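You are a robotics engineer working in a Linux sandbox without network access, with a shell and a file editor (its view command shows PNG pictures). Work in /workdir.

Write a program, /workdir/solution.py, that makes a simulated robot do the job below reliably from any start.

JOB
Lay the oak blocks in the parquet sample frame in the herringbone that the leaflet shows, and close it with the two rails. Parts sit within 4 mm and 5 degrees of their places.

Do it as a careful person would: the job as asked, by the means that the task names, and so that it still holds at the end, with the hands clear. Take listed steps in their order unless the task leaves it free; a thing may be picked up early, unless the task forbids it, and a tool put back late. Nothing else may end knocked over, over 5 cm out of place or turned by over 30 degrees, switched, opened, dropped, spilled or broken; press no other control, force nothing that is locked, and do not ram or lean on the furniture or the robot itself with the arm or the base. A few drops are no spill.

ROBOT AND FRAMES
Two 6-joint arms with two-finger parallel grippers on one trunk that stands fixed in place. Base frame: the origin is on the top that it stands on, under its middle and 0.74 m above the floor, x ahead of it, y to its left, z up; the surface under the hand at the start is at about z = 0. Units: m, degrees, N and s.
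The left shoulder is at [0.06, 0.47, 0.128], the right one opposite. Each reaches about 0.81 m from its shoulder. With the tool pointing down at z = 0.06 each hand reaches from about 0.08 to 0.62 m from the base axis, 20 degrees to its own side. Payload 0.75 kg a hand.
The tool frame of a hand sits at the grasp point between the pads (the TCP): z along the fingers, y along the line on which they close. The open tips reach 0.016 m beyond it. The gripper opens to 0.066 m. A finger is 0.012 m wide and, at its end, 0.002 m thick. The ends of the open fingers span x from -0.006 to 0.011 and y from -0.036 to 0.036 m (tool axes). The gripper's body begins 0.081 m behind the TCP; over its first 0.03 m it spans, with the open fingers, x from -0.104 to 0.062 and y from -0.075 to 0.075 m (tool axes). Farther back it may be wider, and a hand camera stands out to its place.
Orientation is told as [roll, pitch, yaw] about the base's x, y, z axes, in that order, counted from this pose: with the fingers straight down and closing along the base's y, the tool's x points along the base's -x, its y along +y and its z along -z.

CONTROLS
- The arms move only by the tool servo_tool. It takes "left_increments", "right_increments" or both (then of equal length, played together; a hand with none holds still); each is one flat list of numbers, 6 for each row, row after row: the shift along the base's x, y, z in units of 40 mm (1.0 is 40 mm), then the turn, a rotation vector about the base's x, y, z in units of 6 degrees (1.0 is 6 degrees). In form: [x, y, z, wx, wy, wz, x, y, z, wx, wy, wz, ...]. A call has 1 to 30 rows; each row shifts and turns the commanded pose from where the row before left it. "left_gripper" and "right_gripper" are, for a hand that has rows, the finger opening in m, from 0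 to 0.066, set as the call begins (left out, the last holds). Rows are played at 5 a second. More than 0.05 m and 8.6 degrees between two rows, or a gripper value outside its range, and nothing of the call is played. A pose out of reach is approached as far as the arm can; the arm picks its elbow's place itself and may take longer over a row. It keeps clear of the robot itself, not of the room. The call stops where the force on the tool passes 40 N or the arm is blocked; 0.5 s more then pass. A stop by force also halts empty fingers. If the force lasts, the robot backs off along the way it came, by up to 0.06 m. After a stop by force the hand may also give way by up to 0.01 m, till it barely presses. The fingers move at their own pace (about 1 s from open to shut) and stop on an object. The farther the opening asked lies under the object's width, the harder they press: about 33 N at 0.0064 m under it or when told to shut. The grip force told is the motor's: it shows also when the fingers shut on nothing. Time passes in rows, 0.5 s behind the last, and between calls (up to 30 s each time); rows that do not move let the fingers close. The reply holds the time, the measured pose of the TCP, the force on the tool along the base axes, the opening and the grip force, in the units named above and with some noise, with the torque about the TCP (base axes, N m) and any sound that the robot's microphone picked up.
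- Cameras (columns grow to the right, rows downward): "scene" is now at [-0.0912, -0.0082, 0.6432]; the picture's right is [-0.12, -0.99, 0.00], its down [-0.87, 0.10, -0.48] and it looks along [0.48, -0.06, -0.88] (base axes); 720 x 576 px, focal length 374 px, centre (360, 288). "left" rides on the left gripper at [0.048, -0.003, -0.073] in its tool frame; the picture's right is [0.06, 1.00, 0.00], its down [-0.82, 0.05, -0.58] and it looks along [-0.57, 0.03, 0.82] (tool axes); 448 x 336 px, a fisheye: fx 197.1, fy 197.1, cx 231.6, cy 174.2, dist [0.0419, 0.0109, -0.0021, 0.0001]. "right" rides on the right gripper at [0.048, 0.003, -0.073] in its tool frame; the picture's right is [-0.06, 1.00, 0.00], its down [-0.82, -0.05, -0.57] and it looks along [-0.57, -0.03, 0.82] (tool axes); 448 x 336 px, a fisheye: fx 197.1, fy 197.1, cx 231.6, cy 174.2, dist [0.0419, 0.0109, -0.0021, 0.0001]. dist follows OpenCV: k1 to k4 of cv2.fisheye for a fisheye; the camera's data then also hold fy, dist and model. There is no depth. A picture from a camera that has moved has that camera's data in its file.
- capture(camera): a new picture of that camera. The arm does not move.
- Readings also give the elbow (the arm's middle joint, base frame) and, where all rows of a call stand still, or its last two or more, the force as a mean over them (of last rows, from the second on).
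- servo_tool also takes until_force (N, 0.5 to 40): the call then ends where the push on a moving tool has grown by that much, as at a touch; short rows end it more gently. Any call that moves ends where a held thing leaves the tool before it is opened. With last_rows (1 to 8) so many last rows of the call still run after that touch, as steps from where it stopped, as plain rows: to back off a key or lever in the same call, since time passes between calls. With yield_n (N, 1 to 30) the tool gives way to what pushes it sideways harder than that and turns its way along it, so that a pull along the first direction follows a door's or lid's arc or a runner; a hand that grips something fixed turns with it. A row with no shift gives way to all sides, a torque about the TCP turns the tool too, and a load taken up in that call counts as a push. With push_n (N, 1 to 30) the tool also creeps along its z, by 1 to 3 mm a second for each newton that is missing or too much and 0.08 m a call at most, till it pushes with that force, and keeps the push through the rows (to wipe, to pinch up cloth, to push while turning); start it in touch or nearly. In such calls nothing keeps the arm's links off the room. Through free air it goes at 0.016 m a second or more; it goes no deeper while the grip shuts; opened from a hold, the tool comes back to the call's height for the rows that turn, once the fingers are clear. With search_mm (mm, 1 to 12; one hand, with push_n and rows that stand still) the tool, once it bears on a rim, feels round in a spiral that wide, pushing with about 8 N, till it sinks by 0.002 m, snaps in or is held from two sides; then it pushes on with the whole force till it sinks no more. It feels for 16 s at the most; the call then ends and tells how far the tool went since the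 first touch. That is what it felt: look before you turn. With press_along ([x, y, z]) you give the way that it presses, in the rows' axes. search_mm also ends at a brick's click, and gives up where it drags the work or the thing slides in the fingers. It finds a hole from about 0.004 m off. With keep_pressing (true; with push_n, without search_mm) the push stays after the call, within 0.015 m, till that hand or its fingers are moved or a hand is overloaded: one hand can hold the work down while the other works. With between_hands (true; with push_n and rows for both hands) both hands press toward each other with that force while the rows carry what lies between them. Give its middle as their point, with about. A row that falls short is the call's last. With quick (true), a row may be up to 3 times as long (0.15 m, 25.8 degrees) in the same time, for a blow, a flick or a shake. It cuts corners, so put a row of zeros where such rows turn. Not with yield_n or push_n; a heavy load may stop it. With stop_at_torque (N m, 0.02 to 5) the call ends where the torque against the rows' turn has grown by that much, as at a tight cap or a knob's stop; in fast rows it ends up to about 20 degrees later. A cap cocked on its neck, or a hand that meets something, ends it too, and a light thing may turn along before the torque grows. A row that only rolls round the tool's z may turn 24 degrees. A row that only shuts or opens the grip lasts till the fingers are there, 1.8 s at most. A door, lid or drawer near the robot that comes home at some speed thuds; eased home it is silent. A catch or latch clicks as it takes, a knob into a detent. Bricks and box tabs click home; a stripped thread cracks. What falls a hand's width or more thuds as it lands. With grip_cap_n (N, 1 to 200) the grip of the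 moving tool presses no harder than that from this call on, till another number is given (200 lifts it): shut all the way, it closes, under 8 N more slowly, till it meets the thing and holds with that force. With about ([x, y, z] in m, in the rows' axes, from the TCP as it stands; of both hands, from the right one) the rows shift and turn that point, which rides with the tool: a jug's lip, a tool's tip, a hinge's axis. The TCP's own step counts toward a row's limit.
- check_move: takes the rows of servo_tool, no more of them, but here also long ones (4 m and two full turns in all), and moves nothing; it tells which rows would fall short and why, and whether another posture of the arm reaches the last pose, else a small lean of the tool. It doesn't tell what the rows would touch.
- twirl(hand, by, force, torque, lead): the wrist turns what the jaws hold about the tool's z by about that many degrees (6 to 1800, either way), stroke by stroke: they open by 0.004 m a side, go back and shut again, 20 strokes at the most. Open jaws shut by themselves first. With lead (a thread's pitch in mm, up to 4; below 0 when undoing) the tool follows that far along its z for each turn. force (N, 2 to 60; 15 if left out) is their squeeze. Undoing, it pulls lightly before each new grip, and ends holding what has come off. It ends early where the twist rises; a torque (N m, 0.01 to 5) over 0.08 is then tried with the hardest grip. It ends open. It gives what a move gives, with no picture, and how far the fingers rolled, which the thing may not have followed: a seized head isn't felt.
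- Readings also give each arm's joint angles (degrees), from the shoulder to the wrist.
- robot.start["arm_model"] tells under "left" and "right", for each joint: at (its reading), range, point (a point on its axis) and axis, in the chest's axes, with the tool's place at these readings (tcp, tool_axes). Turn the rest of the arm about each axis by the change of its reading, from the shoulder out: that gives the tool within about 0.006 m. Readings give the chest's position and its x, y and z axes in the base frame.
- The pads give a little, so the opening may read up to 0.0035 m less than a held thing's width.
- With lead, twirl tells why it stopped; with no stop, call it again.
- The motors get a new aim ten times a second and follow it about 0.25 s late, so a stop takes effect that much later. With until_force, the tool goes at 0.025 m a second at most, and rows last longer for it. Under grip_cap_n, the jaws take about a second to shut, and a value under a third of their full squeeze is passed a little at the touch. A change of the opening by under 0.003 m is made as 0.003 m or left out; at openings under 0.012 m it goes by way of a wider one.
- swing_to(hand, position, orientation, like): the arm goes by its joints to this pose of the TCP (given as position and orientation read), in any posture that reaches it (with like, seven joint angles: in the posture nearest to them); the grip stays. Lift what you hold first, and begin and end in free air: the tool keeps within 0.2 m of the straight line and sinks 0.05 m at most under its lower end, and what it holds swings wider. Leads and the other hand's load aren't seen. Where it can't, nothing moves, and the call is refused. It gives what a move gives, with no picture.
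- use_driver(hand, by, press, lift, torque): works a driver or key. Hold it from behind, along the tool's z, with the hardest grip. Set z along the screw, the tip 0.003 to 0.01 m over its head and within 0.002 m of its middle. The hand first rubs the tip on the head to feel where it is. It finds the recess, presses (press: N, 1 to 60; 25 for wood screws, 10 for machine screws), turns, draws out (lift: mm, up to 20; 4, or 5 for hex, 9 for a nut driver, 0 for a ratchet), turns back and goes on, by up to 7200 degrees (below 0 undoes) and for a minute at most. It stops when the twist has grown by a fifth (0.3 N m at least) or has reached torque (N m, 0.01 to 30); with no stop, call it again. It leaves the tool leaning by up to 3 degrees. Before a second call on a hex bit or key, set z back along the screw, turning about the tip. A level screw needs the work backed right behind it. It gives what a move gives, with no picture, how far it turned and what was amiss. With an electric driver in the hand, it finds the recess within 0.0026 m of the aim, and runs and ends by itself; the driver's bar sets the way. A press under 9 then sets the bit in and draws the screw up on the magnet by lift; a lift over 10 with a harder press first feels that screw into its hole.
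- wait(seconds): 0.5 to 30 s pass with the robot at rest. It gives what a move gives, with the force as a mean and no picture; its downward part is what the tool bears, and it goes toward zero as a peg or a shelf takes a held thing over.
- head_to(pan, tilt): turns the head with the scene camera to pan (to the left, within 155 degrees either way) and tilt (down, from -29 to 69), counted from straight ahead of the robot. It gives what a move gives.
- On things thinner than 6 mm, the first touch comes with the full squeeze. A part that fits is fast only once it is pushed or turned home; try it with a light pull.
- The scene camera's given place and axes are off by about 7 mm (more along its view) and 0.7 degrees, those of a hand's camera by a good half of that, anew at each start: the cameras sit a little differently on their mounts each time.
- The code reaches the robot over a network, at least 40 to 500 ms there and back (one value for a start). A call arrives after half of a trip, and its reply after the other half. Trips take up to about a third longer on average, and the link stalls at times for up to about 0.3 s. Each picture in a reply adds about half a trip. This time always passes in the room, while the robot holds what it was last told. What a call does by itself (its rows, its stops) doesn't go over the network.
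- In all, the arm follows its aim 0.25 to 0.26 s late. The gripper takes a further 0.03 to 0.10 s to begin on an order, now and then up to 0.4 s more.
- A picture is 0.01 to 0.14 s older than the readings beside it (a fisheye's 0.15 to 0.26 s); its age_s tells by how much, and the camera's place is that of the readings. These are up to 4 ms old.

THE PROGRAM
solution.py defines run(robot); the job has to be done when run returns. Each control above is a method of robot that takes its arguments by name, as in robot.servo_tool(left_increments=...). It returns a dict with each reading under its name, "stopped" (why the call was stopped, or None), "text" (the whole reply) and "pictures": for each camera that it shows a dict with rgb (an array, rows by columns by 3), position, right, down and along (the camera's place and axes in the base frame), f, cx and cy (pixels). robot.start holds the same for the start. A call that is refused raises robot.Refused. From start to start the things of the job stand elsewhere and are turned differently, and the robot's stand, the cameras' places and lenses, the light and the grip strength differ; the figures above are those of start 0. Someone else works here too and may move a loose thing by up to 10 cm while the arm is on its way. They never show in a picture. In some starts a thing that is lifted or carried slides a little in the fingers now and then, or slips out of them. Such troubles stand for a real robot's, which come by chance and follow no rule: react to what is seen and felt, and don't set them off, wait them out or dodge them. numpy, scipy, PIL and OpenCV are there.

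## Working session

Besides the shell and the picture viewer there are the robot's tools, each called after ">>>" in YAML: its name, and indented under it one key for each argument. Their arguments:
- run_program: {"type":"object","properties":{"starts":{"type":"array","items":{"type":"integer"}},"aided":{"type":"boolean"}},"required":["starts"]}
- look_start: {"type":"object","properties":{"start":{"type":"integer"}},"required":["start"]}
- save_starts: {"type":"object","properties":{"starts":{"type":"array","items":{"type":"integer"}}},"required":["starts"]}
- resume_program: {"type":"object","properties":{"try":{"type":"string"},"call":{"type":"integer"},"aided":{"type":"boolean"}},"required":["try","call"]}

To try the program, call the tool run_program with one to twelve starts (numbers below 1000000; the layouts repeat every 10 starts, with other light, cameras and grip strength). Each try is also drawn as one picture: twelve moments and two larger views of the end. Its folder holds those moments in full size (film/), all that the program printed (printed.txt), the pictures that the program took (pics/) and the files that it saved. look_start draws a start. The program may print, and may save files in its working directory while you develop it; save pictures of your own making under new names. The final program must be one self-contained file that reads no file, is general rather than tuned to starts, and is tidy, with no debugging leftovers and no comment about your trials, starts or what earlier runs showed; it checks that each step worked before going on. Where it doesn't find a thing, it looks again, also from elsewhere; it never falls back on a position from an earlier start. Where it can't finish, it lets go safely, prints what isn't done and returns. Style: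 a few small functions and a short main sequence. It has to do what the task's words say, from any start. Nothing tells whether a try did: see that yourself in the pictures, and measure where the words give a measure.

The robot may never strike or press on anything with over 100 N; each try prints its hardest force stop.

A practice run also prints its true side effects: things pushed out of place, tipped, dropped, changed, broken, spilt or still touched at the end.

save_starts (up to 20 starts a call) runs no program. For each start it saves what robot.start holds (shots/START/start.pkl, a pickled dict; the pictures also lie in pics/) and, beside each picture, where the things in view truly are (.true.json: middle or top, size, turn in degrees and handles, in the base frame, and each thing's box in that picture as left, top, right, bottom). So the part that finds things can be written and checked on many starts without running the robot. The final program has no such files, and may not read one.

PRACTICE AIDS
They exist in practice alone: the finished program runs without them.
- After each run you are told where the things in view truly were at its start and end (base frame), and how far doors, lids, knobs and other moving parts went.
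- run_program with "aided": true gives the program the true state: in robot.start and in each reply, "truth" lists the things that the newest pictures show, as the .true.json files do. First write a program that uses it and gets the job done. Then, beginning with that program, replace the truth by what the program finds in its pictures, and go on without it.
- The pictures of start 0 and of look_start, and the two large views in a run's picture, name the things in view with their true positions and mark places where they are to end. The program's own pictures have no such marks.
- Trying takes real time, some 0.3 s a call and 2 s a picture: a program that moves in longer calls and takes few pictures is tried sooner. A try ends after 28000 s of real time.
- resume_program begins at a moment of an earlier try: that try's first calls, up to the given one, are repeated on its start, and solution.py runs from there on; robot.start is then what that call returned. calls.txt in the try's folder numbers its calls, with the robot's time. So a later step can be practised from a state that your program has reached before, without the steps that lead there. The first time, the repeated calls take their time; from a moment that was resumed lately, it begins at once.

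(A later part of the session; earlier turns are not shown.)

```bash
cd /workdir && cat src/g_work.py src/h_main.py
```

```text
# ---------------------------------------------------------------- picking up and putting down

DEEP, SHALLOW = 14 * MM, 8 * MM
LEANS = np.array([(0, 0, 0), (9, 0, 0), (-9, 0, 0), (0, 20, 0), (0, -20, 0), (0, 35, 0), (0, -35, 0)])
PALM = np.array(list(product(np.linspace(-0.104, 0.062, 8), (-0.085, 0.085), [-0.081])))


def finger_outline(opening, depth):
    """Points on the outer faces of both fingers, as thick as they are this far up, in the axes of the tips."""
    y = opening / 2 + 2 * MM + 0.3 * depth
    return np.array([(x, side * y, 0) for x in (-8 * MM, 0, 8 * MM) for side in (1, -1)])


def finger_hull(opening, depth):
    """The outline at the tips, and more of them up the fingers, which grow wider."""
    return np.vstack([finger_outline(opening, max(up, depth)) * (1 + up / 0.032, 1, 1) + (0, 0, up)
                      for up in (0, 0.02, 0.04, 0.06)])


def palm_is_clear(bench, tool, part):
    corners = apply(tool, PALM)
    return corners[:, 2].min() > 0.08 or min(corners[:, 2].min(), bench.room(corners, part).min()) > 10 * MM


def in_line(tool, other):
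    """Whether two poses of the tool differ by little but a shift along the fingers."""
    between = inv(tool) @ other
    return norm(between[:2, 3]) + 0.1 * norm(between[:3, 1:3] - np.eye(3)[:, 1:]).max() < 0.013


def best_grip(bench, arm, part, depth):
    """The tool's pose, opening and aspect of the part that leave the fingers most room near its middle, or None."""
    grips, tool, slide = [], arm.tool, min(part.size[0] / 2 - 14 * MM, 48 * MM)
    spare = np.arange(3, 12.5, 1.5) * MM
    for box, along, lean, deep in product(aspects(part), np.linspace(-slide, slide, 9), LEANS, (depth, 5.5 * MM)):
        tips = box.T @ pose((along, 0, box.size[2] / 2 - deep), lean * DEG)
        hold, fingers = tips @ GRIP, apply(tips, [finger_hull(box.size[1] + 2 * s, deep) for s in spare])
        margins = np.minimum(bench.room(fingers, part).min(1) + 2 * MM, spare) * (fingers[..., 2].min(1) > MM)
        cost = 0.2 * abs(along) + MM * (abs(arm.roll(hold)) / 2 + 1.2 * norm(lean) + 9 * (deep < depth))
        cost += 0.15 * (dip(hold) + max(apply(hold, PALM)[:, 0].max() - 0.49, 0))
        cost += 8 * MM * sum(in_line(hold, aim) for aim in bench.failed_aims) + MM * norm(gap(tool, hold)[3:])
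        if margins.max() > 1.5 * MM:
            grips.append((cost - margins.max(), hold, box.size[1] + 2 * spare[margins.argmax()], box))
    for _, hold, opening, box in sorted(grips, key=lambda grip: grip[0]):
        if palm_is_clear(bench, hold, part) and arm.reaches(hold, hover(hold, depth), drawn_back(hold, 0.06)):
            return hold, opening, box
    return None


def hover(hold, depth):
    return raised(drawn_back(hold, depth + 30 * MM), dip(hold))


def approach(bench, arm, part, depth):
    """Hover over the part and measure it, till the grip that it calls for lies right under the hand."""
    grip = best_grip(bench, arm, part, depth)
    for _ in range(4):
        if grip is None:
            break
        bench.travel(arm, hover(grip[0], depth), OPEN)
        bench.look(arm, part)
        grip = best_grip(bench, arm, part, depth)
        if grip and arm.miss(hover(grip[0], depth)) < 28 * MM:
            return grip
    raise Trouble(f"there is no room to grip the {name_of(part)}")


def pick(bench, arm, part, depth):
    """Take the part by its sides, with the fingertips this deep under its top."""
    hold, opening, aspect = approach(bench, arm, part, depth)
    part.size, part.T = aspect.size, aspect.T
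    arm.grip(opening)
    arm.settle(drawn_back(hold, depth + 7 * MM), 2.5 * MM)
    if not arm.settle(hold, 2.5 * MM, tries=3) and arm.miss(hold) > 4 * MM:
        raise Trouble(f"the fingers did not get down around the {name_of(part)}")
    arm.grip(0)
    if part.wood == "rail" and (arm.opening < RAIL - 2.3 * MM) != on_edge(part):
        part.size = part.rolled().size
    held = inv(arm.tool) @ part.T
    arm.load, arm.in_hand = part, pose(held[:3, 3] * (1, 0, 1), (0, np.arctan2(held[0, 2], held[2, 2]), 0))
    if not arm.holds():
        arm.load = None
        raise Trouble(f"the fingers did not close on the {name_of(part)}")
    arm.move(raised(hold, 25 * MM), speed=0.08)
    bench.look(arm)


def let_go(arm):
    """Open the fingers a little and draw them back."""
    part, tool, depth = arm.load, arm.tool, arm.depth()
    part.T, arm.load = tool @ arm.in_hand, None
    arm.grip(arm.opening + 7 * MM)
    arm.move(drawn_back(tool, depth + 12 * MM), speed=0.06)


def lower(arm, T, margin):
    """Lower the held part straight to this pose; tells whether it got all the way down."""
    goal = T @ inv(arm.in_hand)
    arm.settle(raised(goal, THICK + 5 * MM), np.clip(0.55 * margin, 1.5 * MM, 3 * MM), arm.load.size[0] / 2, tries=8)
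    arm.move(raised(goal, 3 * MM), speed=0.04, touching=True)
    for press in (1.5 * MM, 3 * MM):
        if arm.tool[2, 3] < goal[2, 3] + 8 * MM:
            arm.move(raised(goal, -press), speed=0.03, touching=True)
        if arm.tool[2, 3] < goal[2, 3] + press:
            return True
    return False


def free_spot(bench, arm):
    """A pose for the held part on the table, clear of everything; a part on edge leans so far that it will topple."""
    part, spots = arm.load, []
    topple = (np.arctan2(*part.size[1:]) + 8 * DEG) * on_edge(part)
    between = [flat(x, y, 0, np.pi / 2) for x, y in product((0.135, 0.15), np.arange(-0.08, 0.081, 0.02))]
    aside = [flat(x, y) for x, y in product(np.arange(0.24, 0.4, 0.03), arm.side * np.arange(0.22, 0.56, 0.03))]
    for k, spot in enumerate(between + aside):
        room = bench.room(apply(raised(spot, THICK / 2), part.section()), part).min()
        for yaw, pitch, roll in product((0, np.pi), np.arange(-2, 3) * 20 * DEG, {0, topple, -topple}):
            T = spot @ flat(yaw=yaw) @ pose(turn=(0, pitch, 0)) @ pose(turn=(roll, 0, 0))
            cost = 0.02 * abs(T[1, 3]) + MM * abs(arm.roll(T @ GRIP)) - min(room - 0.025 * bool(roll), 0.025)
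            cost += 0.1 * abs(pitch) + 0.3 * (topple - abs(roll)) + 0.05 * (bool(roll) and k < len(between))
            spots += [(cost, raised(T, -part.at(T).corners()[:, 2].min()))] * int(room > 3 * MM)
    for _, T in sorted(spots, key=lambda spot: spot[0]):
        tool = T @ inv(arm.in_hand)
        if palm_is_clear(bench, tool, part) and arm.reaches(tool, raised(tool, 0.05)):
            return T
    raise Trouble(f"there is no room to put the {name_of(part)} down")


def put_aside(bench, arm):
    """Put the held part down on the table, if possible where both hands reach it."""
    part, spot = arm.load, free_spot(bench, arm)
    bench.travel(arm, raised(spot, FLOOR + THICK + HEADROOM) @ inv(arm.in_hand))
    with suppress(Trouble):
        bench.look(arm)
    if arm.load:
        lower(arm, spot, 10 * MM)
        let_go(arm)
    if on_edge(part) or not part.at(spot).level:
        raise Trouble(f"the {name_of(part)} was left to tip over onto its face")
    part.T = flat(*part.centre[:2], THICK / 2, yaw_of(part.T))


def drag(bench, part):
    """Free a part that cannot be gripped: press the shut fingertips on its top and draw it to where there is room."""
    arm, body = nearest_arm(bench, part), apply(part.T, part.section())

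    def gain(way):
        room = sum(bench.room(body + share * way, part).min() for share in (0.3, 0.6, 1))
        return room - 0.1 * norm(part.centre + way - (0.3, 0.3 * arm.side, 0))

    ways = sorted((0.035 * flat(yaw=k * np.pi / 8)[:3, 0] for k in range(16)), key=gain, reverse=True)
    for along, way in product((0, 0.35, -0.35), ways[:5]):
        start = upright(*apply(part.T, part.size * (along, 0, 0.5)), arm.swing(part.T))
        start = raised(start, -np.interp(arm.radius(start), (0.17, 0.33), (3 * MM, 7 * MM)))
        end = pose(way) @ start
        if arm.reaches(start, end):
            bench.travel(arm, raised(start, 0.04), 0)
            arm.move(start, end, speed=0.03, touching=True)
            arm.move(raised(end, 0.04), speed=0.06)
            return


def reaches_place(arm, place):
    return arm.reaches(*(flat(0, y, z) @ place.T @ GRIP for y, z in product((0, -0.015), (0, 0.05))))


def well_held(arm):
    """Whether the part sits in the fingers as it must to be laid: flat, near its middle and not too shallow."""
    square = abs(arm.in_hand[0, 2]) < 7 * DEG and not on_edge(arm.load)
    return square and abs(arm.in_hand[0, 3]) < 30 * MM and arm.depth() > 4 * MM


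def look_at_load(bench, arm):
    bench.look(arm)
    if not well_held(arm):
        raise Trouble(f"the {name_of(arm.load)} has slid in the fingers")


def bring(bench, part, place, depth):
    """Carry the part to above its place; by way of the table where that takes the other hand or a better grip."""
    for _ in range(3):
        arms = [arm for arm in bench.arms if best_grip(bench, arm, part, depth)]
        if not arms or sum(part.distance(tips_of(aim)) < 0.04 for aim in bench.failed_aims) > 3:
            bench.failed_aims = []
            drag(bench, part)
            raise Trouble(f"the {name_of(part)} could not be gripped where it lay")
        arm = min(arms, key=lambda arm: norm(arm.shoulder - place.centre) - reaches_place(arm, place))
        direct = reaches_place(arm, place) and part.level
        pick(bench, arm, part, depth)
        if direct and well_held(arm):
            bench.travel(arm, raised(place.T, THICK + HEADROOM) @ inv(arm.in_hand))
            return arm
        put_aside(bench, arm)
    raise Trouble(f"the {name_of(part)} could not be brought to its place")


def take_over(bench, arm, *goals):
    """This arm if it reaches the goals, else the other one."""
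    for arm in [arm] + bench.arms:
        if arm.reaches(*goals):
            return arm
    raise Trouble("neither hand reaches that far")


def point_at(bench, arm, goal, clearance):
    """Bring the shut fingertips to this far over the goal."""
    if norm(gap(arm.tool, goal)[:3]) > 0.2 or abs(gap(arm.tool, goal)[5]) > 100 * DEG:
        bench.travel(arm, raised(goal, 0.05), OPEN)
        bench.look(arm)
    arm.move(raised(goal, clearance + 8 * MM), opening=0)
    arm.settle(raised(goal, clearance), 2.5 * MM)


def inspect(bench, arm, part, doubt=3 * MM):
    """Measure a part in the frame from over its outer corner, where both of its free sides show."""
    extent = np.abs(bench.frame[:3, :2].T @ part.T[:3, :3]) @ np.minimum(part.size, 0.13)
    above = upright(*(part.centre - bench.frame[:3, :2] @ extent / 2.4)[:2], 0.075, yaw_of(bench.frame) + 45 * DEG)
    arm = take_over(bench, arm, above)
    bench.travel(arm, above, OPEN)
    bench.look(arm, part, doubt)
    return arm


def nearest_arm(bench, box):
    return min(bench.arms, key=lambda arm: norm(arm.shoulder - box.centre))


# ---------------------------------------------------------------- laying the blocks

def landing(bench, arm, place):
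    """The pose close to its place at which the held block and the fingers go down with the most room, and that room."""
    part = arm.load
    fingers = finger_outline(part.size[1], arm.depth()) + tips_of(inv(arm.in_hand)) * (1, 0, 0)
    points = np.vstack([part.section(), fingers]) + (0, 0, 3 * MM)
    steps = -np.r_[2:16, 16:33:2] * MM
    shifts = np.array([(x, y) for x in steps for y in steps if max(x, y) > -16 * MM]) @ bench.frame[:3, :2].T
    best = (-np.inf, None, 0)
    for turn in sorted(np.arange(-9, 10, 1.5) * DEG, key=abs):
        if best[2] > 4.5 * MM:
            break
        T = place.T @ flat(yaw=turn)
        margin = bench.room(apply(T, points) + shifts[:, None], part).min(1)
        score = np.minimum(margin, 5 * MM) - 0.04 * norm(shifts) - 0.003 * abs(turn)
        if score.max() > best[0]:
            best = (score.max(), pose(shifts[score.argmax()]) @ T, margin[score.argmax()])
    if best[2] < 0.5 * MM:
        raise Trouble(f"there is no room for the {name_of(part)} at its place")
    return best[1:]


def set_in(bench, arm, place):
    """Set the held block down on the board next to its place."""
    part = arm.load
    for _ in range(4):
        look_at_load(bench, arm)
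        T, margin = landing(bench, arm, place)
        if lower(arm, T, margin):
            let_go(arm)
            part.T = flat(*part.centre[:2], T[2, 3], yaw_of(part.T))
            return
        arm.move(raised(T, THICK + 12 * MM) @ inv(arm.in_hand), speed=0.06)
    raise Trouble(f"the {name_of(part)} did not go down to the board")


def push_line(bench, part, place, axis):
    """The tool's poses behind the part and a little beyond where the part is home, along an axis of the frame."""
    way, aside, yaw = bench.frame[:3, axis], bench.frame[:3, 1 - axis], yaw_of(place.T)
    stout = 8 * MM if abs(flat(yaw=yaw)[:3, 0] @ way) > 0.7 else 5 * MM
    fingers, best = apply(flat(yaw=yaw), finger_outline(0, 4 * MM)), (-MM, None)
    for offset in np.arange(-14, 15, 2) * MM:
        line = part.centre + aside * offset
        face = line - way * (0.2 - cast(line - way * 0.2, way[None], [part])[0][0])
        to_go = (place.centre - face) @ way - np.abs(way @ place.T[:3, :3]) @ place.size / 2
        start, end = face - way * (stout + 6 * MM), face + way * (to_go - stout + 4 * MM) + aside * MM
        room = bench.room(np.linspace(start, face - way * stout, 3)[:, None] + fingers, part).min()
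        if min(room, 4.5 * MM) - 0.05 * abs(offset) > best[0]:
            best = (min(room, 4.5 * MM) - 0.05 * abs(offset), (upright(*start, yaw), upright(*end, yaw)))
    if best[1] is None:
        raise Trouble(f"there is no room to push the {name_of(part)}")
    return best[1]


def push(bench, arm, part, place, axis):
    """Push the block home along one axis of the frame with the shut fingertips."""
    start, end = push_line(bench, part, place, axis)
    arm = take_over(bench, arm, start, end, raised(start, 0.05))
    point_at(bench, arm, start, 18 * MM)
    if not arm.settle(start, 3 * MM, tries=3):
        raise Trouble(f"the fingers did not get down behind the {name_of(part)}")
    arm.move(end, speed=0.03, touching=True)
    way = bench.frame[:3, axis]
    back = pose(-10 * MM * way) @ end
    arm.move(back, raised(back, 24 * MM), speed=0.08)
    part.T = flat(*part.centre + way * ((place.centre - part.centre) @ way), yaw_of(place.T))
    return arm


def overhang(bench, part, place):
    """How far the part stands out from its place on the two open sides."""
    ours, theirs = (apply(inv(bench.frame), box.corners())[:, :2].min(0) for box in (part, place))
    return theirs - ours


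def push_home(bench, arm, part, place, free_axes=(0, 1)):
    """Push the block on its long side and on its end, till the camera shows it home."""
    side = int(abs(place.T[:3, 1] @ bench.frame[:3, 1]) > 0.7)
    for allowed in np.array([1.0, 1.0, 1.3, 1.6, 2.0]) * MM:
        arm = inspect(bench, arm, part)
        axes = [axis for axis in (side, 1 - side) if axis in free_axes and overhang(bench, part, place)[axis] > allowed]
        if not axes and misfit(part, place) < 3.2 * MM:
            return
        for axis in axes:
            arm = push(bench, arm, part, place, axis)
    raise Trouble(f"the {name_of(part)} does not go home")


def beside(bench, part, place):
    """Whether the block lies on the board so near its place that pushes get it there."""
    turn = min(norm(gap(T, place.T)[3:]) for T in same_poses(part))
    on_board = part.level and not on_edge(part) and abs(part.centre[2] - place.centre[2]) < 2 * MM
    return on_board and turn < 12 * DEG and misfit(part, place) < 0.04 and overhang(bench, part, place).min() > -3 * MM


def lay_block(bench, part, place):
    arm = nearest_arm(bench, place)
    if not beside(bench, part, place):
        hemmed_in = place.size[0] < 1.5 * CELL and min(place.distance(peg.centre) for peg in bench.pegs) < 20 * MM
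        arm = bring(bench, part, place, SHALLOW if hemmed_in else DEEP)
        set_in(bench, arm, place)
    push_home(bench, arm, part, place)


# ---------------------------------------------------------------- closing with the rails

def rail_axes(bench, place):
    """The ways along a rail toward the wall at its end, across it toward the blocks, and up; each is 1 mm long."""
    along = place.T[:3, 0]
    return MM * np.array([along, bench.frame[:3, :2].sum(1) - along, (0, 0, 1)])


def thread_rail(bench, arm, place):
    """Rest the held rail on its pegs, slide it up to the wall, then sideways till it sinks; tells whether it did."""
    look_at_load(bench, arm)
    axes, seat, depth = rail_axes(bench, place), place.T @ inv(arm.in_hand), arm.depth() / MM

    def slide(*offsets):
        arm.move(*(pose(offset @ axes) @ seat for offset in offsets), speed=0.015, touching=True)
        return np.linalg.solve(axes.T, gap(seat, arm.tool)[:3])

    arm.settle(pose((-7, -4.5, 25) @ axes) @ seat, 1.8 * MM, place.size[0] / 2, tries=6)
    along, across, height = slide((-7, -4.5, 12))
    if height < 17.5:
        along, across, rest = slide((-7, -4.5, 12), (6, -4.5, 12))
        for sweep in (6, -5, 5):
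            _, across, height = slide((along - 0.3, across, 9), (along - 0.3, sweep, 6))
            if height < min(rest - 2, 10.5):
                slide((along - 0.5, 0, height))
                arm.load.T, arm.load = place.T, None
                arm.grip(arm.opening + 5 * MM)
                slide(*((along, sweep, depth + 2.5) for sweep in (0, 5, -4.5, 4, 0)))
                slide((along, 0, 30))
                return True
    slide((along - 2, across, THICK / MM + 12))
    return False


def press_rail(bench, arm, place, offset):
    """Press the rail down with the shut fingertips, rocking it while it stands high; tells whether it is down."""
    top = apply(place.T, (offset, 0, THICK / 2))
    spot, across = upright(*top, yaw_of(place.T)), rail_axes(bench, place)[1]
    point_at(bench, arm, spot, 20 * MM)
    arm.move(raised(spot, -3 * MM), speed=0.03, touching=True)
    for _ in range(4):
        height = arm.tool[2, 3] - spot[2, 3]
        if height > 2.5 * MM:
            pressed = raised(spot, height - 7 * MM)
            arm.move(*(pose(sweep * across) @ pressed for sweep in (0, 5, -5, 0)), speed=0.015, touching=True)
    height = arm.tool[2, 3] - spot[2, 3]
    arm.move(raised(spot, 26 * MM), speed=0.06)
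    return height < 2.5 * MM


def clear_seat(bench, place):
    """Push in any block that stands out into a rail's place."""
    axis = int(abs(rail_axes(bench, place)[1] @ bench.frame[:3, 1]) > MM / 2)
    for kind, part in bench.laid.items():
        home = bench.in_frame(kind)
        if kind in BLOCKS and place.distance(home.corners()).min() < 5 * MM:
            with suppress(Trouble):
                push_home(bench, nearest_arm(bench, home), part, home, [axis])
    if bench.missing():
        raise Trouble("a part is no longer where it was")


def lay_rail(bench, part, place):
    arm = nearest_arm(bench, place)
    if on_edge(part) or misfit(part, place) > 4 * MM:
        clear_seat(bench, place)
        arm = bring(bench, part, place, SHALLOW)
        if not any(thread_rail(bench, arm, place) for _ in range(4)):
            raise Trouble(f"the {name_of(part)} does not find its pegs")
    reach = min(place.size[0] / 4, 0.06)
    if not any(all([press_rail(bench, arm, place, offset) for offset in (reach, -reach)]) for _ in range(2)):
        raise Trouble(f"the {name_of(part)} does not go down on its pegs")
    part.T = place.T
    inspect(bench, arm, part, MM)
    if misfit(part, place) > 2.5 * MM:
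        raise Trouble(f"the {name_of(part)} is not on its pegs")
# ---------------------------------------------------------------- the job

MISHAPS = (Trouble, ValueError, IndexError, cv2.error)


def choose(bench, kind):
    """The loose part for this place: one that is in the way, else the one from the fitting side."""
    parts = sorted((p for p in bench.loose() if alike(p, kind)), key=lambda p: p.centre[1])
    places = sorted((p for p in PLACES if p not in bench.laid and alike(p, kind)), key=lambda p: p.centre[1])
    if not parts:
        raise Trouble(f"no {name_of(kind)} is to be seen")
    in_the_way = [p for p in parts if p.centre[2] > THICK / 2 + MM or abs(p.centre[1]) < 0.1]
    if in_the_way:
        return min(in_the_way, key=lambda p: norm(p.centre - bench.in_frame(kind).centre))
    return parts[min(places.index(kind), len(parts) - 1)]


def examine(bench, part):
    """Find from above how a part lies that is only known roughly; it is dropped from the list if it does not show."""
    if part not in bench.parts:
        bench.parts.append(part)
    arm = nearest_arm(bench, part)
    out = part.centre[:2] - arm.shoulder[:2]
    x, y = arm.shoulder[:2] + out * np.clip(norm(out), 0.21, 0.55) / norm(out)
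    yaw = yaw_of(bench.frame) + DEG * (45 * (y < 0) + (0, 35, -35)[bench.setbacks % 3])
    try:
        bench.travel(arm, upright(min(x, 0.41), y, 0.11, yaw), OPEN)
        bench.look(arm, part, 2 * MM, fallen=True)
    except Trouble:
        bench.parts = bench.others(part)[len(FRAME):]


def withdraw(bench):
    """Put down what is held, draw the fingers out from between things and park both hands."""
    for arm in bench.arms:
        if arm.load:
            put_aside(bench, arm)
        if tips_of(arm.tool)[2] < bench.ceiling() - 5 * MM:
            arm.grip(arm.opening + 4 * MM * (arm.opening > 5 * MM))
            arm.move(drawn_back(arm.tool, 40 * MM), speed=0.06)
    for arm in bench.arms:
        bench.park(arm)


def take_stock(bench, suspect):
    """Look at everything anew, and closely at whatever is not where it was, or gave trouble."""
    withdraw(bench)
    if suspect in bench.loose():
        bench.forget(suspect)
    before = list(bench.parts)
    guesses = bench.survey()
    for part in [part for part in bench.parts if part not in before]:
        examine(bench, part)
    for guess in guesses:
        if any(alike(guess, kind) for kind in bench.missing()):
            examine(bench, guess)


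def lay_all(bench):
    """Fill the places in the leaflet's order, starting a place over where a step fails."""
    part = None
    while len(bench.laid) < len(PLACES):
        try:
            take_stock(bench, part)
            kind = next(kind for kind in PLACES if kind not in bench.laid)
            part = choose(bench, kind)
            (lay_rail if kind in RAILS else lay_block)(bench, part, bench.in_frame(kind))
            bench.laid[kind], bench.failed_aims = part, []
        except MISHAPS as trouble:
            bench.failed_aims += [arm.aim for arm in bench.arms]
            bench.setbacks += 1
            if bench.setbacks > 30:
                raise
            print(f"Trying again: {trouble}.")


def run(robot):
    bench = Bench(robot)
    try:
        for arm in bench.arms:
            arm.move(arm.park)
        bench.locate()
        for arm in bench.arms:
            bench.calibrate(arm)
        lay_all(bench)
    except (*MISHAPS, robot.Refused) as trouble:
        print(f"Giving up: {trouble}.")
    for _ in range(3):
        with suppress(*MISHAPS, robot.Refused):
            withdraw(bench)
    undone = [name_of(kind) for kind in PLACES if kind not in bench.laid]
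    print("Not laid: " + ", ".join(undone) + "." if undone else "All blocks and both rails are in place.")
```

```bash
cd /workdir && cat src/a_geom.py src/b_plan.py src/c_vision.py
```

```text
"""Lay the herringbone parquet sample: twelve oak blocks in the leaflet's order, then the two rails.

All poses are 4x4 matrices in metres. The head camera finds the parts, the hand cameras measure
them and the hand itself by fitting box models to picture edges, and every part is set down beside
its place and pushed home into the corner that the walls and its neighbours form.
"""
from contextlib import suppress
from dataclasses import dataclass
from itertools import chain, product

import cv2
import numpy as np
from scipy.optimize import least_squares
from scipy.spatial.transform import Rotation

MM, DEG = 0.001, np.pi / 180


# ---------------------------------------------------------------- poses and boxes

def pose(xyz=(0, 0, 0), turn=(0, 0, 0)):
    """The pose with this position and rotation vector."""
    T = np.eye(4)
    T[:3, :3], T[:3, 3] = Rotation.from_rotvec(turn).as_matrix(), xyz
    return T


def flat(x=0.0, y=0.0, z=0.0, yaw=0.0):
    return pose((x, y, z), (0, 0, yaw))


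def inv(T):
    return np.linalg.inv(T)


def apply(T, points):
    return np.asarray(points) @ T[:3, :3].T + T[:3, 3]


def gap(A, B):
    """Shift and rotation vector, in the base's axes, that lead from pose A to pose B."""
    return np.r_[B[:3, 3] - A[:3, 3], Rotation.from_matrix(B[:3, :3] @ A[:3, :3].T).as_rotvec()]


def nudge(step, pivot):
    """The motion that shifts by step[:3] and turns by step[3:] about the pivot."""
    return pose(pivot + step[:3], step[3:]) @ pose(-pivot)


def yaw_of(T):
    return np.arctan2(T[1, 0], T[0, 0])


def wrapped(angle):
    return (angle + np.pi) % (2 * np.pi) - np.pi


def norm(v):
    return np.linalg.norm(v, axis=-1)


@dataclass(eq=False)
class Box:
    wood: str
    size: np.ndarray
    T: np.ndarray

    @property
    def centre(self):
        return self.T[:3, 3]

    @property
    def level(self):
        return self.T[2, 2] > 0.9999

    def at(self, T):
        return Box(self.wood, self.size, T)

    def rolled(self):
        """The same box in the same place, counting the next long face as its top."""
        return Box(self.wood, self.size[[0, 2, 1]], self.T @ pose(turn=(np.pi / 2, 0, 0)))

    def corners(self):
        return apply(self.T, CUBE * self.size / 2)

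    def section(self):
        """Points all over the box's middle layer, in its own axes."""
        x, y = (np.linspace(-s / 2, s / 2, int(s / 0.004) + 1) for s in self.size[:2])
        return np.array(list(product(x, y, [0])))

    def distance(self, points):
        """How far the points lie outside; a peg is round."""
        p = np.abs(apply(inv(self.T), points))
        if self.wood == "peg":
            p[..., 0], p[..., 1] = norm(p[..., :2]), 0
        out = p - self.size / 2
        return norm(np.maximum(out, 0)) + np.minimum(out.max(-1), 0)


CUBE = np.array([(x, y, z) for x in (-1, 1) for y in (-1, 1) for z in (-1, 1)], float)
CUBE_EDGES = [(a, b) for a in range(8) for b in range(a) if a ^ b in (1, 2, 4)]


def cast(origin, rays, boxes):
    """For each ray: the distance to the first box, and that box's index or -1."""
    depth, index = np.full(len(rays), np.inf), np.full(len(rays), -1)
    for k, box in enumerate(boxes):
        R = box.T[:3, :3]
        o, d = (origin - box.centre) @ R, rays @ R + 1e-12
        middle, reach = -o / d, box.size / 2 / np.abs(d)
        enter, leave = np.maximum.reduce(list((middle - reach).T)), np.minimum.reduce(list((middle + reach).T))
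        hit = (enter < leave) & (enter > 0) & (enter < depth)
        depth[hit], index[hit] = enter[hit], k
    return depth, index
# ---------------------------------------------------------------- the sample, in the frame's own axes
# The origin lies on the table under the corner between the two fixed walls; the field is at -x, -y.

CELL, THICK, FLOOR, RAIL = 42 * MM, 20 * MM, 12 * MM, 22 * MM


def slab(wood, x0, x1, y0, y1, z0, z1):
    """The box between these bounds in mm, with its own x along its longer side, or along y if it is square."""
    dx, dy, dz = (x1 - x0) * MM, (y1 - y0) * MM, (z1 - z0) * MM
    T = flat((x0 + x1) / 2 * MM, (y0 + y1) / 2 * MM, (z0 + z1) / 2 * MM, np.pi / 2 if dy > dx - MM else 0)
    return Box(wood, np.array([max(dx, dy), min(dx, dy), dz]), T)


def block(wood, row, column, rows, columns):
    """A block over these cells, pushed up to its neighbours; it is a little smaller than the cells."""
    x, y, dx, dy = -41.7 * (row + rows / 2), -41.7 * (column + columns / 2), 21 * rows - 0.2, 21 * columns - 0.2
    return slab(wood, x - dx, x + dx, y - dy, y + dy, 12, 32)


FRAME = [slab("board", -203, 26, -329, 26, 0, 12), slab("rail", 0, 22, -317, 22, 12, 32),
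         slab("rail", -191, 0, 0, 22, 12, 32)]
PEGS = [slab("peg", x - 4, x + 4, y - 4, y + 4, 12, 26)
        for x, y in ((-24.5, -306), (-144.5, -306), (-180, -299.5), (-180, -17.5))]
BLOCKS = [block("dark", 0, 0, 3, 1), block("dark", 0, 1, 2, 1),
          block("dark", 0, 2, 1, 1), block("light", 0, 3, 1, 3),
          block("light", 1, 2, 1, 3), block("light", 2, 1, 1, 3),
          block("light", 3, 0, 1, 3), block("dark", 3, 3, 1, 1),
          block("dark", 2, 4, 2, 1), block("dark", 1, 5, 3, 1),
          block("dark", 0, 6, 3, 1), block("light", 3, 6, 1, 1)]
RAILS = [slab("rail", -168.5, -0.5, -317, -295, 12, 32), slab("rail", -191, -169, -316.5, -0.5, 12, 32)]
PLACES = BLOCKS + RAILS


def alike(a, b):
    return a.wood == b.wood and np.allclose(sorted(a.size), sorted(b.size))


def on_edge(box):
    return box.size[2] > box.size[1]


def name_of(box):
    if box.wood == "rail":
        return "long rail" if box.size[0] > 0.2 else "short rail"
    return f"{('square', 'short', 'long')[round(box.size[0] / CELL) - 1]} {box.wood} block"


def same_poses(box):
    """The poses in which the box fills the same space with the same face up."""
    turns = 4 if np.isclose(box.size[0], box.size[1]) else 2
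    return [box.T @ flat(yaw=2 * np.pi * k / turns) for k in range(turns)]


def aspects(box):
    """The same box in all its poses that count an upward face as the top."""
    ways = [box.at(T) for T in same_poses(box)]
    ways += [way.rolled().at(T) for way in ways for T in same_poses(way.rolled())]
    return [way for way in ways if way.T[2, 2] > 0.55]


def misfit(part, place):
    """How far the part's worst corner lies from the place's."""
    return norm(part.corners()[:, None] - place.corners()).min(1).max()
# ---------------------------------------------------------------- cameras and edge fitting

COLOUR = {"light": (165, 139, 100), "dark": (86, 65, 49), "rail": (118, 80, 48),
          "board": (152, 128, 91), "peg": (152, 128, 91), "table": (74, 90, 76), "paper": (185, 178, 160)}
LEAFLET_FROM = 0.44
SHADE = np.array([0.95, 1.03, 1.18])
SKY = np.array([(np.sqrt(u) * np.cos(2.4 * k), np.sqrt(u) * np.sin(2.4 * k), np.sqrt(1 - u))
                for k, u in enumerate(np.linspace(0.03, 0.97, 20))])
CONTRAST = np.array([[1 / 3, 1 / 3, 1 / 3], [2.5, -2.5, 0], [0, 1, -1]], np.float32).T


class View:
    """A picture with its camera's pose T, a mask of the pixels that show the room, and the part in that hand."""

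    def __init__(self, picture, held=None):
        self.rgb, self.held = picture["rgb"].astype(np.float32), held
        self.tone = self.rgb @ CONTRAST
        axes = np.column_stack([picture[k] for k in ("right", "down", "along")])
        self.T = pose(picture["position"], Rotation.from_matrix(axes).as_rotvec())
        self.f = np.array([picture["f"], picture.get("fy", picture["f"])])
        self.c = np.array([picture["cx"], picture["cy"]]) - 0.5
        self.angle = np.linspace(0, 1.5, 1500)
        if "dist" in picture:
            self.radius = self.angle * np.polyval(np.r_[picture["dist"][::-1], 1], self.angle ** 2)
        else:
            self.radius = np.tan(self.angle)
        self.clear = np.zeros(self.rgb.shape[:2], np.uint8)
        self.clear[2:-2, 2:-2] = 1
        if "dist" in picture:
            v, u = np.indices(self.clear.shape)
            self.clear[np.hypot(u - self.c[0], v - self.c[1]) > 1.12 * self.f[0]] = 0

    @property
    def eye(self):
        return self.T[:3, 3]

    def project(self, points):
        p = (np.asarray(points) - self.eye) @ self.T[:3, :3]
        r = norm(p[..., :2]) + 1e-12
        scale = np.interp(np.arctan2(r, p[..., 2]), self.angle, self.radius) / r
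        return p[..., :2] * scale[..., None] * self.f + self.c

    def rays(self, pixels):
        p = (pixels - self.c) / self.f
        r = norm(p) + 1e-12
        angle = np.interp(r, self.radius, self.angle)
        return np.c_[p * (np.sin(angle) / r)[:, None], np.cos(angle)] @ self.T[:3, :3].T

    def shows(self, pixels):
        return sample(self.clear, pixels, cv2.INTER_NEAREST) > 0


def sample(image, pixels, how=cv2.INTER_LINEAR):
    grid = np.asarray(pixels, np.float32)
    if not grid.size:
        return np.zeros(grid.shape[:-1] + image.shape[2:])
    if grid.ndim == 2:
        return cv2.remap(image, grid[None], None, how)[0]
    return cv2.remap(image, grid, None, how)


def look_of(view, pixels, boxes):
    """What the model shows at these pixels: the box's index, and its tone without and with the leaflet behind."""
    rays = view.rays(pixels)
    depth, index = cast(view.eye, rays, boxes)
    depth = np.minimum(depth, view.eye[2] / np.maximum(-rays[:, 2], 0.01))
    spots = view.eye + rays * (depth[:, None] - 0.2 * MM)
    lit = np.ones((len(spots), len(SKY)), bool)
    for box in boxes:
        near = np.flatnonzero((box.distance(spots) < 0.05) & (spots[:, 2] < box.corners()[:, 2].max()))
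        hit = cast(spots[near].repeat(len(SKY), 0), np.tile(SKY, (len(near), 1)), [box])[1]
        lit[near] &= hit.reshape(-1, len(SKY)) < 0
    base = np.array([COLOUR[b.wood] for b in boxes] + [COLOUR["table"]])[index]
    behind = (index < 0) & (spots[:, 0] > LEAFLET_FROM) & (np.abs(spots[:, 1]) < 0.8 * spots[:, 0])
    base = np.stack([base, np.where(behind[:, None], COLOUR["paper"], base)], 1)
    in_hand = np.interp(depth, (0.106, 0.12), (1, 0)) * np.array([box is view.held for box in boxes] + [False])[index]
    light = 0.75 * in_hand + (1 - in_hand) * np.minimum(lit.mean(1), np.interp(depth, (0.085, 0.14), (0.7, 1)))
    return index, (base * light[:, None, None] ** SHADE) @ CONTRAST


def edge_points(view, group, others, spacing):
    """Visible points on the group's edges: normal in the picture, step in tone, box, and whether on one of its ends."""
    points, tangents, owner, on_end = [], [], [], []
    for k, box in enumerate(group):
        corners = box.corners()
        for a, b in CUBE_EDGES:
            edge = corners[b] - corners[a]
            n = int(norm(edge) * view.f[0] / norm(view.eye - (corners[a] + edge / 2)) / spacing)
            n = min(max(n, 2), 60)
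            points.append(corners[a] + np.outer((np.arange(n) + 0.5) / n, edge))
            tangents += [edge / norm(edge)] * n
            owner += [k] * n
            on_end += [a ^ b != 4] * n
    points, tangents, owner, on_end = np.vstack(points), np.array(tangents), np.array(owner), np.array(on_end)
    pixels = view.project(points)
    along = view.project(points + 0.1 * MM * tangents) - pixels
    normals = along[:, ::-1] * (1, -1) / (norm(along)[:, None] + 1e-12)
    boxes, distance = list(group) + list(others), norm(points - view.eye)
    seen = cast(view.eye, (points - view.eye) / distance[:, None], boxes)[0] > distance - 0.3 * MM
    keep, woods = seen & view.shows(pixels), np.array([box.wood for box in group])[owner]
    for k, box in enumerate(boxes):
        seam = (box.distance(points) < 2 * MM) & (owner != k) & (woods == box.wood)
        keep &= ~seam
    points, pixels, normals, owner, on_end = (column[keep] for column in (points, pixels, normals, owner, on_end))
    if not len(points):
        return points, normals, points, owner, on_end
    (front, ahead), (back, behind) = (look_of(view, pixels + s * 1.2 * normals, boxes) for s in (1, -1))
    keep = ((front == owner) | (back == owner)) & (norm(ahead - behind).min(1) > 22)
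    return [column[keep] for column in (points, normals, ahead - behind, owner, on_end)]


def edge_evidence(view, pixels, normals, steps, reach):
    """The best few offsets along each normal where the picture has such a step, and how well each matches."""
    offsets = np.arange(-reach - 3, reach + 3.1, 0.5)
    line = pixels[:, None] + offsets[:, None] * normals[:, None]
    side = normals[:, None, ::-1] * (1, -1)
    profile = sum(sample(view.tone, line + s * side) for s in (-1, 0, 1)) / 3
    t = np.arange(-5, 6)
    kernel = t * np.exp(-t ** 2 / 6)
    change = cv2.filter2D(profile, -1, (kernel / kernel[6:].sum() * 1.3)[None])
    size = norm(steps)[:, None]
    rise = np.einsum("nsc,nkc->nsk", change, steps) / size
    match = np.clip(rise / np.minimum(size, 70) * 1.5, 0, 1) ** 2 * (rise / (norm(change)[..., None] + 3)) ** 2
    rise, match = rise.max(2), match.max(2)
    blocked = cv2.dilate(np.uint8(~view.shows(line)), np.ones((1, 7), np.uint8)) > 0
    before, after = np.roll(rise, 1, 1), np.roll(rise, -1, 1)
    match[(rise <= before) | (rise < after) | blocked | (np.abs(offsets) > reach)] = 0
    exact = offsets + 0.25 * (after - before) / np.maximum(2 * rise - before - after, 1e-6)
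    best = np.argsort(-match, 1)[:, :4]
    return np.take_along_axis(exact, best, 1), np.take_along_axis(match, best, 1)


def pixel_rates(view, points, normals, pivot):
    """How far each point moves along its normal, in pixels, for a shift or a turn about the pivot."""
    here = view.project(points)
    g = np.stack([((view.project(points + 1e-5 * e) - here) * normals).sum(1) / 1e-5 for e in np.eye(3)], 1)
    return np.c_[g, np.cross(points - pivot, g)]


def search(rates, offsets, match, rng):
    """Coarse random search, in units of the prior's spread, for the motion that lays most points on edges."""
    mean, spread = np.zeros(rates.shape[1]), np.eye(rates.shape[1])
    pick = rng.permutation(len(rates))[:250]
    rates, offsets, match = rates[pick], offsets[pick], match[pick]
    span = int(np.abs(offsets[match > 0]).max(initial=0)) + 12
    miss = np.arange(-span, span + 1)[None, :, None] - offsets[:, None]
    for width in (3.0, 2.5, 2.0, 1.5, 1.2):
        table = (match[:, None] * np.exp(-(miss / width) ** 2 / 2)).max(2)
        tries = mean + rng.standard_normal((2000, len(mean))) @ spread.T
        cells = np.clip(np.rint(tries @ rates.T).astype(int) + span, 0, 2 * span)
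        score = table[np.arange(len(rates)), cells].mean(1) - 0.002 * (tries ** 2).sum(1)
        elite = tries[np.argsort(-score)[:30]]
        mean = elite[:8].mean(0)
        spread = np.linalg.cholesky((elite - mean).T @ (elite - mean) / 30 + 1e-5 * np.eye(len(mean)))
    return mean


def spread_of(shift, turn, axes=np.eye(4)):
    """Columns for the likely shifts along and turns about a pose's axes; those that are zero are left out."""
    sizes = np.r_[np.broadcast_to(shift, 3), np.broadcast_to(turn, 3)]
    return np.kron(np.eye(2), axes[:3, :3]) @ np.diag(sizes)[:, sizes > 0]


def sliding(shift, turn):
    return spread_of((shift, shift, 0), (0, 0, turn))


class Freedom:
    """A way in which some boxes, or a view, may be off: the spread's columns are shifts and turns about the first."""

    def __init__(self, things, spread):
        self.things, self.spread, self.homes = things, spread, [thing.T for thing in things]
        self.pivot, self.covariance = things[0].T[:3, 3], spread @ spread.T
        self.set(np.zeros(spread.shape[1]))

    def set(self, z):
        self.z, self.step = z, self.spread @ z
        for thing, home in zip(self.things, self.homes):
            thing.T = nudge(self.step, self.pivot) @ home

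    def rates(self, view, points, normals, owners):
        moved = np.array([owner in self.things for owner in owners]) * 1.0 - (view in self.things)
        return moved[:, None] * pixel_rates(view, points, normals, self.pivot + self.step[:3]) @ self.spread


def fit_edges(view, boxes, others, freedoms, reach=0):
    """Use the freedoms to lay the boxes' edges on the picture's; the others only hide things.

    With a reach (pixels), the first freedom is searched that widely first. Gives for each box, for its
    sides and for its ends, how many of the visible edge points were found and how many there are.
    """
    rng, tally = np.random.default_rng(0), {box: np.zeros((2, 2), int) for box in boxes}
    ends = np.cumsum([0] + [len(f.z) for f in freedoms])
    z = np.concatenate([f.z for f in freedoms])
    for width in [reach] * (2 if reach > 20 else 1 if reach > 6 else 0) + [6, 4]:
        points, normals, steps, index, on_end = edge_points(view, boxes, others, 8 if width > 6 else 4)
        if len(points) < 6:
            break
        offsets, match = edge_evidence(view, view.project(points), normals, steps, width)
        rates = np.hstack([f.rates(view, points, normals, [boxes[k] for k in index]) for f in freedoms])
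        offsets = offsets + (rates @ z)[:, None]
        if width > 6:
            z[:ends[1]] = search(rates[:, :ends[1]], offsets - (rates[:, ends[1]:] @ z[ends[1]:])[:, None], match, rng)
        for sigma in (2.5, 2.0, 1.5, 1.0, 0.7, 0.7) if width > 4 else (1.0, 0.7, 0.6, 0.6, 0.6):
            near = match * np.exp(-((offsets - (rates @ z)[:, None]) / sigma) ** 2 / 2)
            total = near.sum(1) + 1e-9
            weighted = rates.T * total / (total + 0.15) / (2 * sigma ** 2)
            covariance = np.linalg.inv(weighted @ rates + np.eye(len(z)))
            z = covariance @ weighted @ ((near * offsets).sum(1) / total)
        for f, a, b in zip(freedoms, ends, ends[1:]):
            f.set(z[a:b].copy())
            f.covariance = f.spread @ covariance[a:b, a:b] @ f.spread.T
        found = ((match > 0.12) & (np.abs(offsets - (rates @ z)[:, None]) < 1.2)).any(1)
        for k, box in enumerate(boxes):
            tally[box][:] = [(found[on].sum(), on.sum()) for on in ((index == k) & ~on_end, (index == k) & on_end)]
    return tally


def support(tally, *boxes):
    """The share of these boxes' edge points, or of all, that lie on an edge of the picture."""
    found, total = np.sum([tally[box] for box in boxes or tally], (0, 1))
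    return found / max(total, 12)


def agreement(tally, box):
    """Like the support, but the box's ends count as much as its sides."""
    return np.mean([(found + 2) / (total + 2) for found, total in tally[box]])


def vanished(tally, box):
    """Whether the box should show plainly, but does not."""
    faint = tally[box][:, 1].sum() > 50 and support(tally, box) < 0.45
    return faint or any(found + 5 < 0.28 * (total + 5) for found, total in tally[box])


def confirmed(tally, box):
    """Whether the picture shows the box there, with its sides as well as its ends."""
    return support(tally, box) > 0.6 and all(found > 0.35 * total or total < 5 for found, total in tally[box])


TIP = MM * np.array([8.5, 0.5, 16])
FINGER = MM * np.array([(9.5, -0.5, 16.5), (-2, -0.5, 16.5), (9.5, 1.5, 16.5), (-2, 1.5, 16.5), (16, 10.5, -12),
                        (23, 20, -39), (-14, 0, -22), (-26, 5, -57)])
KNUCKLE = MM * np.array([(18, 5, -36), (24, 20, -39), (29.5, 23, -47), (29.5, 27, -55), (27, 31, -65),
                         (13, 31, -72), (-26, 6, -57), (-28, 31, -72), (0, 5, -72)])


def mask_fingers(view, tool, opening):
    """Take the two fingers out of the view's clear area."""
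    for side in (1, -1):
        for piece in (FINGER, KNUCKLE):
            points = (piece + (0, opening / 2, 0)) * (1, side, 1)
            points = ((points[:, None] + points) / 2).reshape(-1, 3)
            hull = cv2.convexHull(np.int32(np.rint(view.project(apply(tool, points)))))
            cv2.fillConvexPoly(view.clear, hull, 0)
            cv2.polylines(view.clear, [hull], True, 0, 2)


def find_fingertip(view, guess, side):
    """The pixel of a dark fingertip's corner against the light board, or None."""
    x, y = np.meshgrid(np.arange(-26, 26, 0.25), np.arange(-26, 26, 0.25))
    pixels = np.stack([x, y], -1) + guess
    patch = cv2.GaussianBlur(sample(view.rgb, pixels).mean(2), (0, 0), 1.5)
    dark, light = np.percentile(patch, [1, 75])
    count, labels, stats, _ = cv2.connectedComponentsWithStats(np.uint8(patch < (dark + light) / 2))
    if count < 2 or light < 1.8 * dark:
        return None
    finger = labels == 1 + stats[1:, cv2.CC_STAT_AREA].argmax()
    outward = -side * 0.6 * x[finger] - 0.8 * y[finger]
    corner = pixels[finger][outward > outward.max() - 0.3].mean(0)
    return corner if np.abs(corner - guess).max() < 24 else None
```

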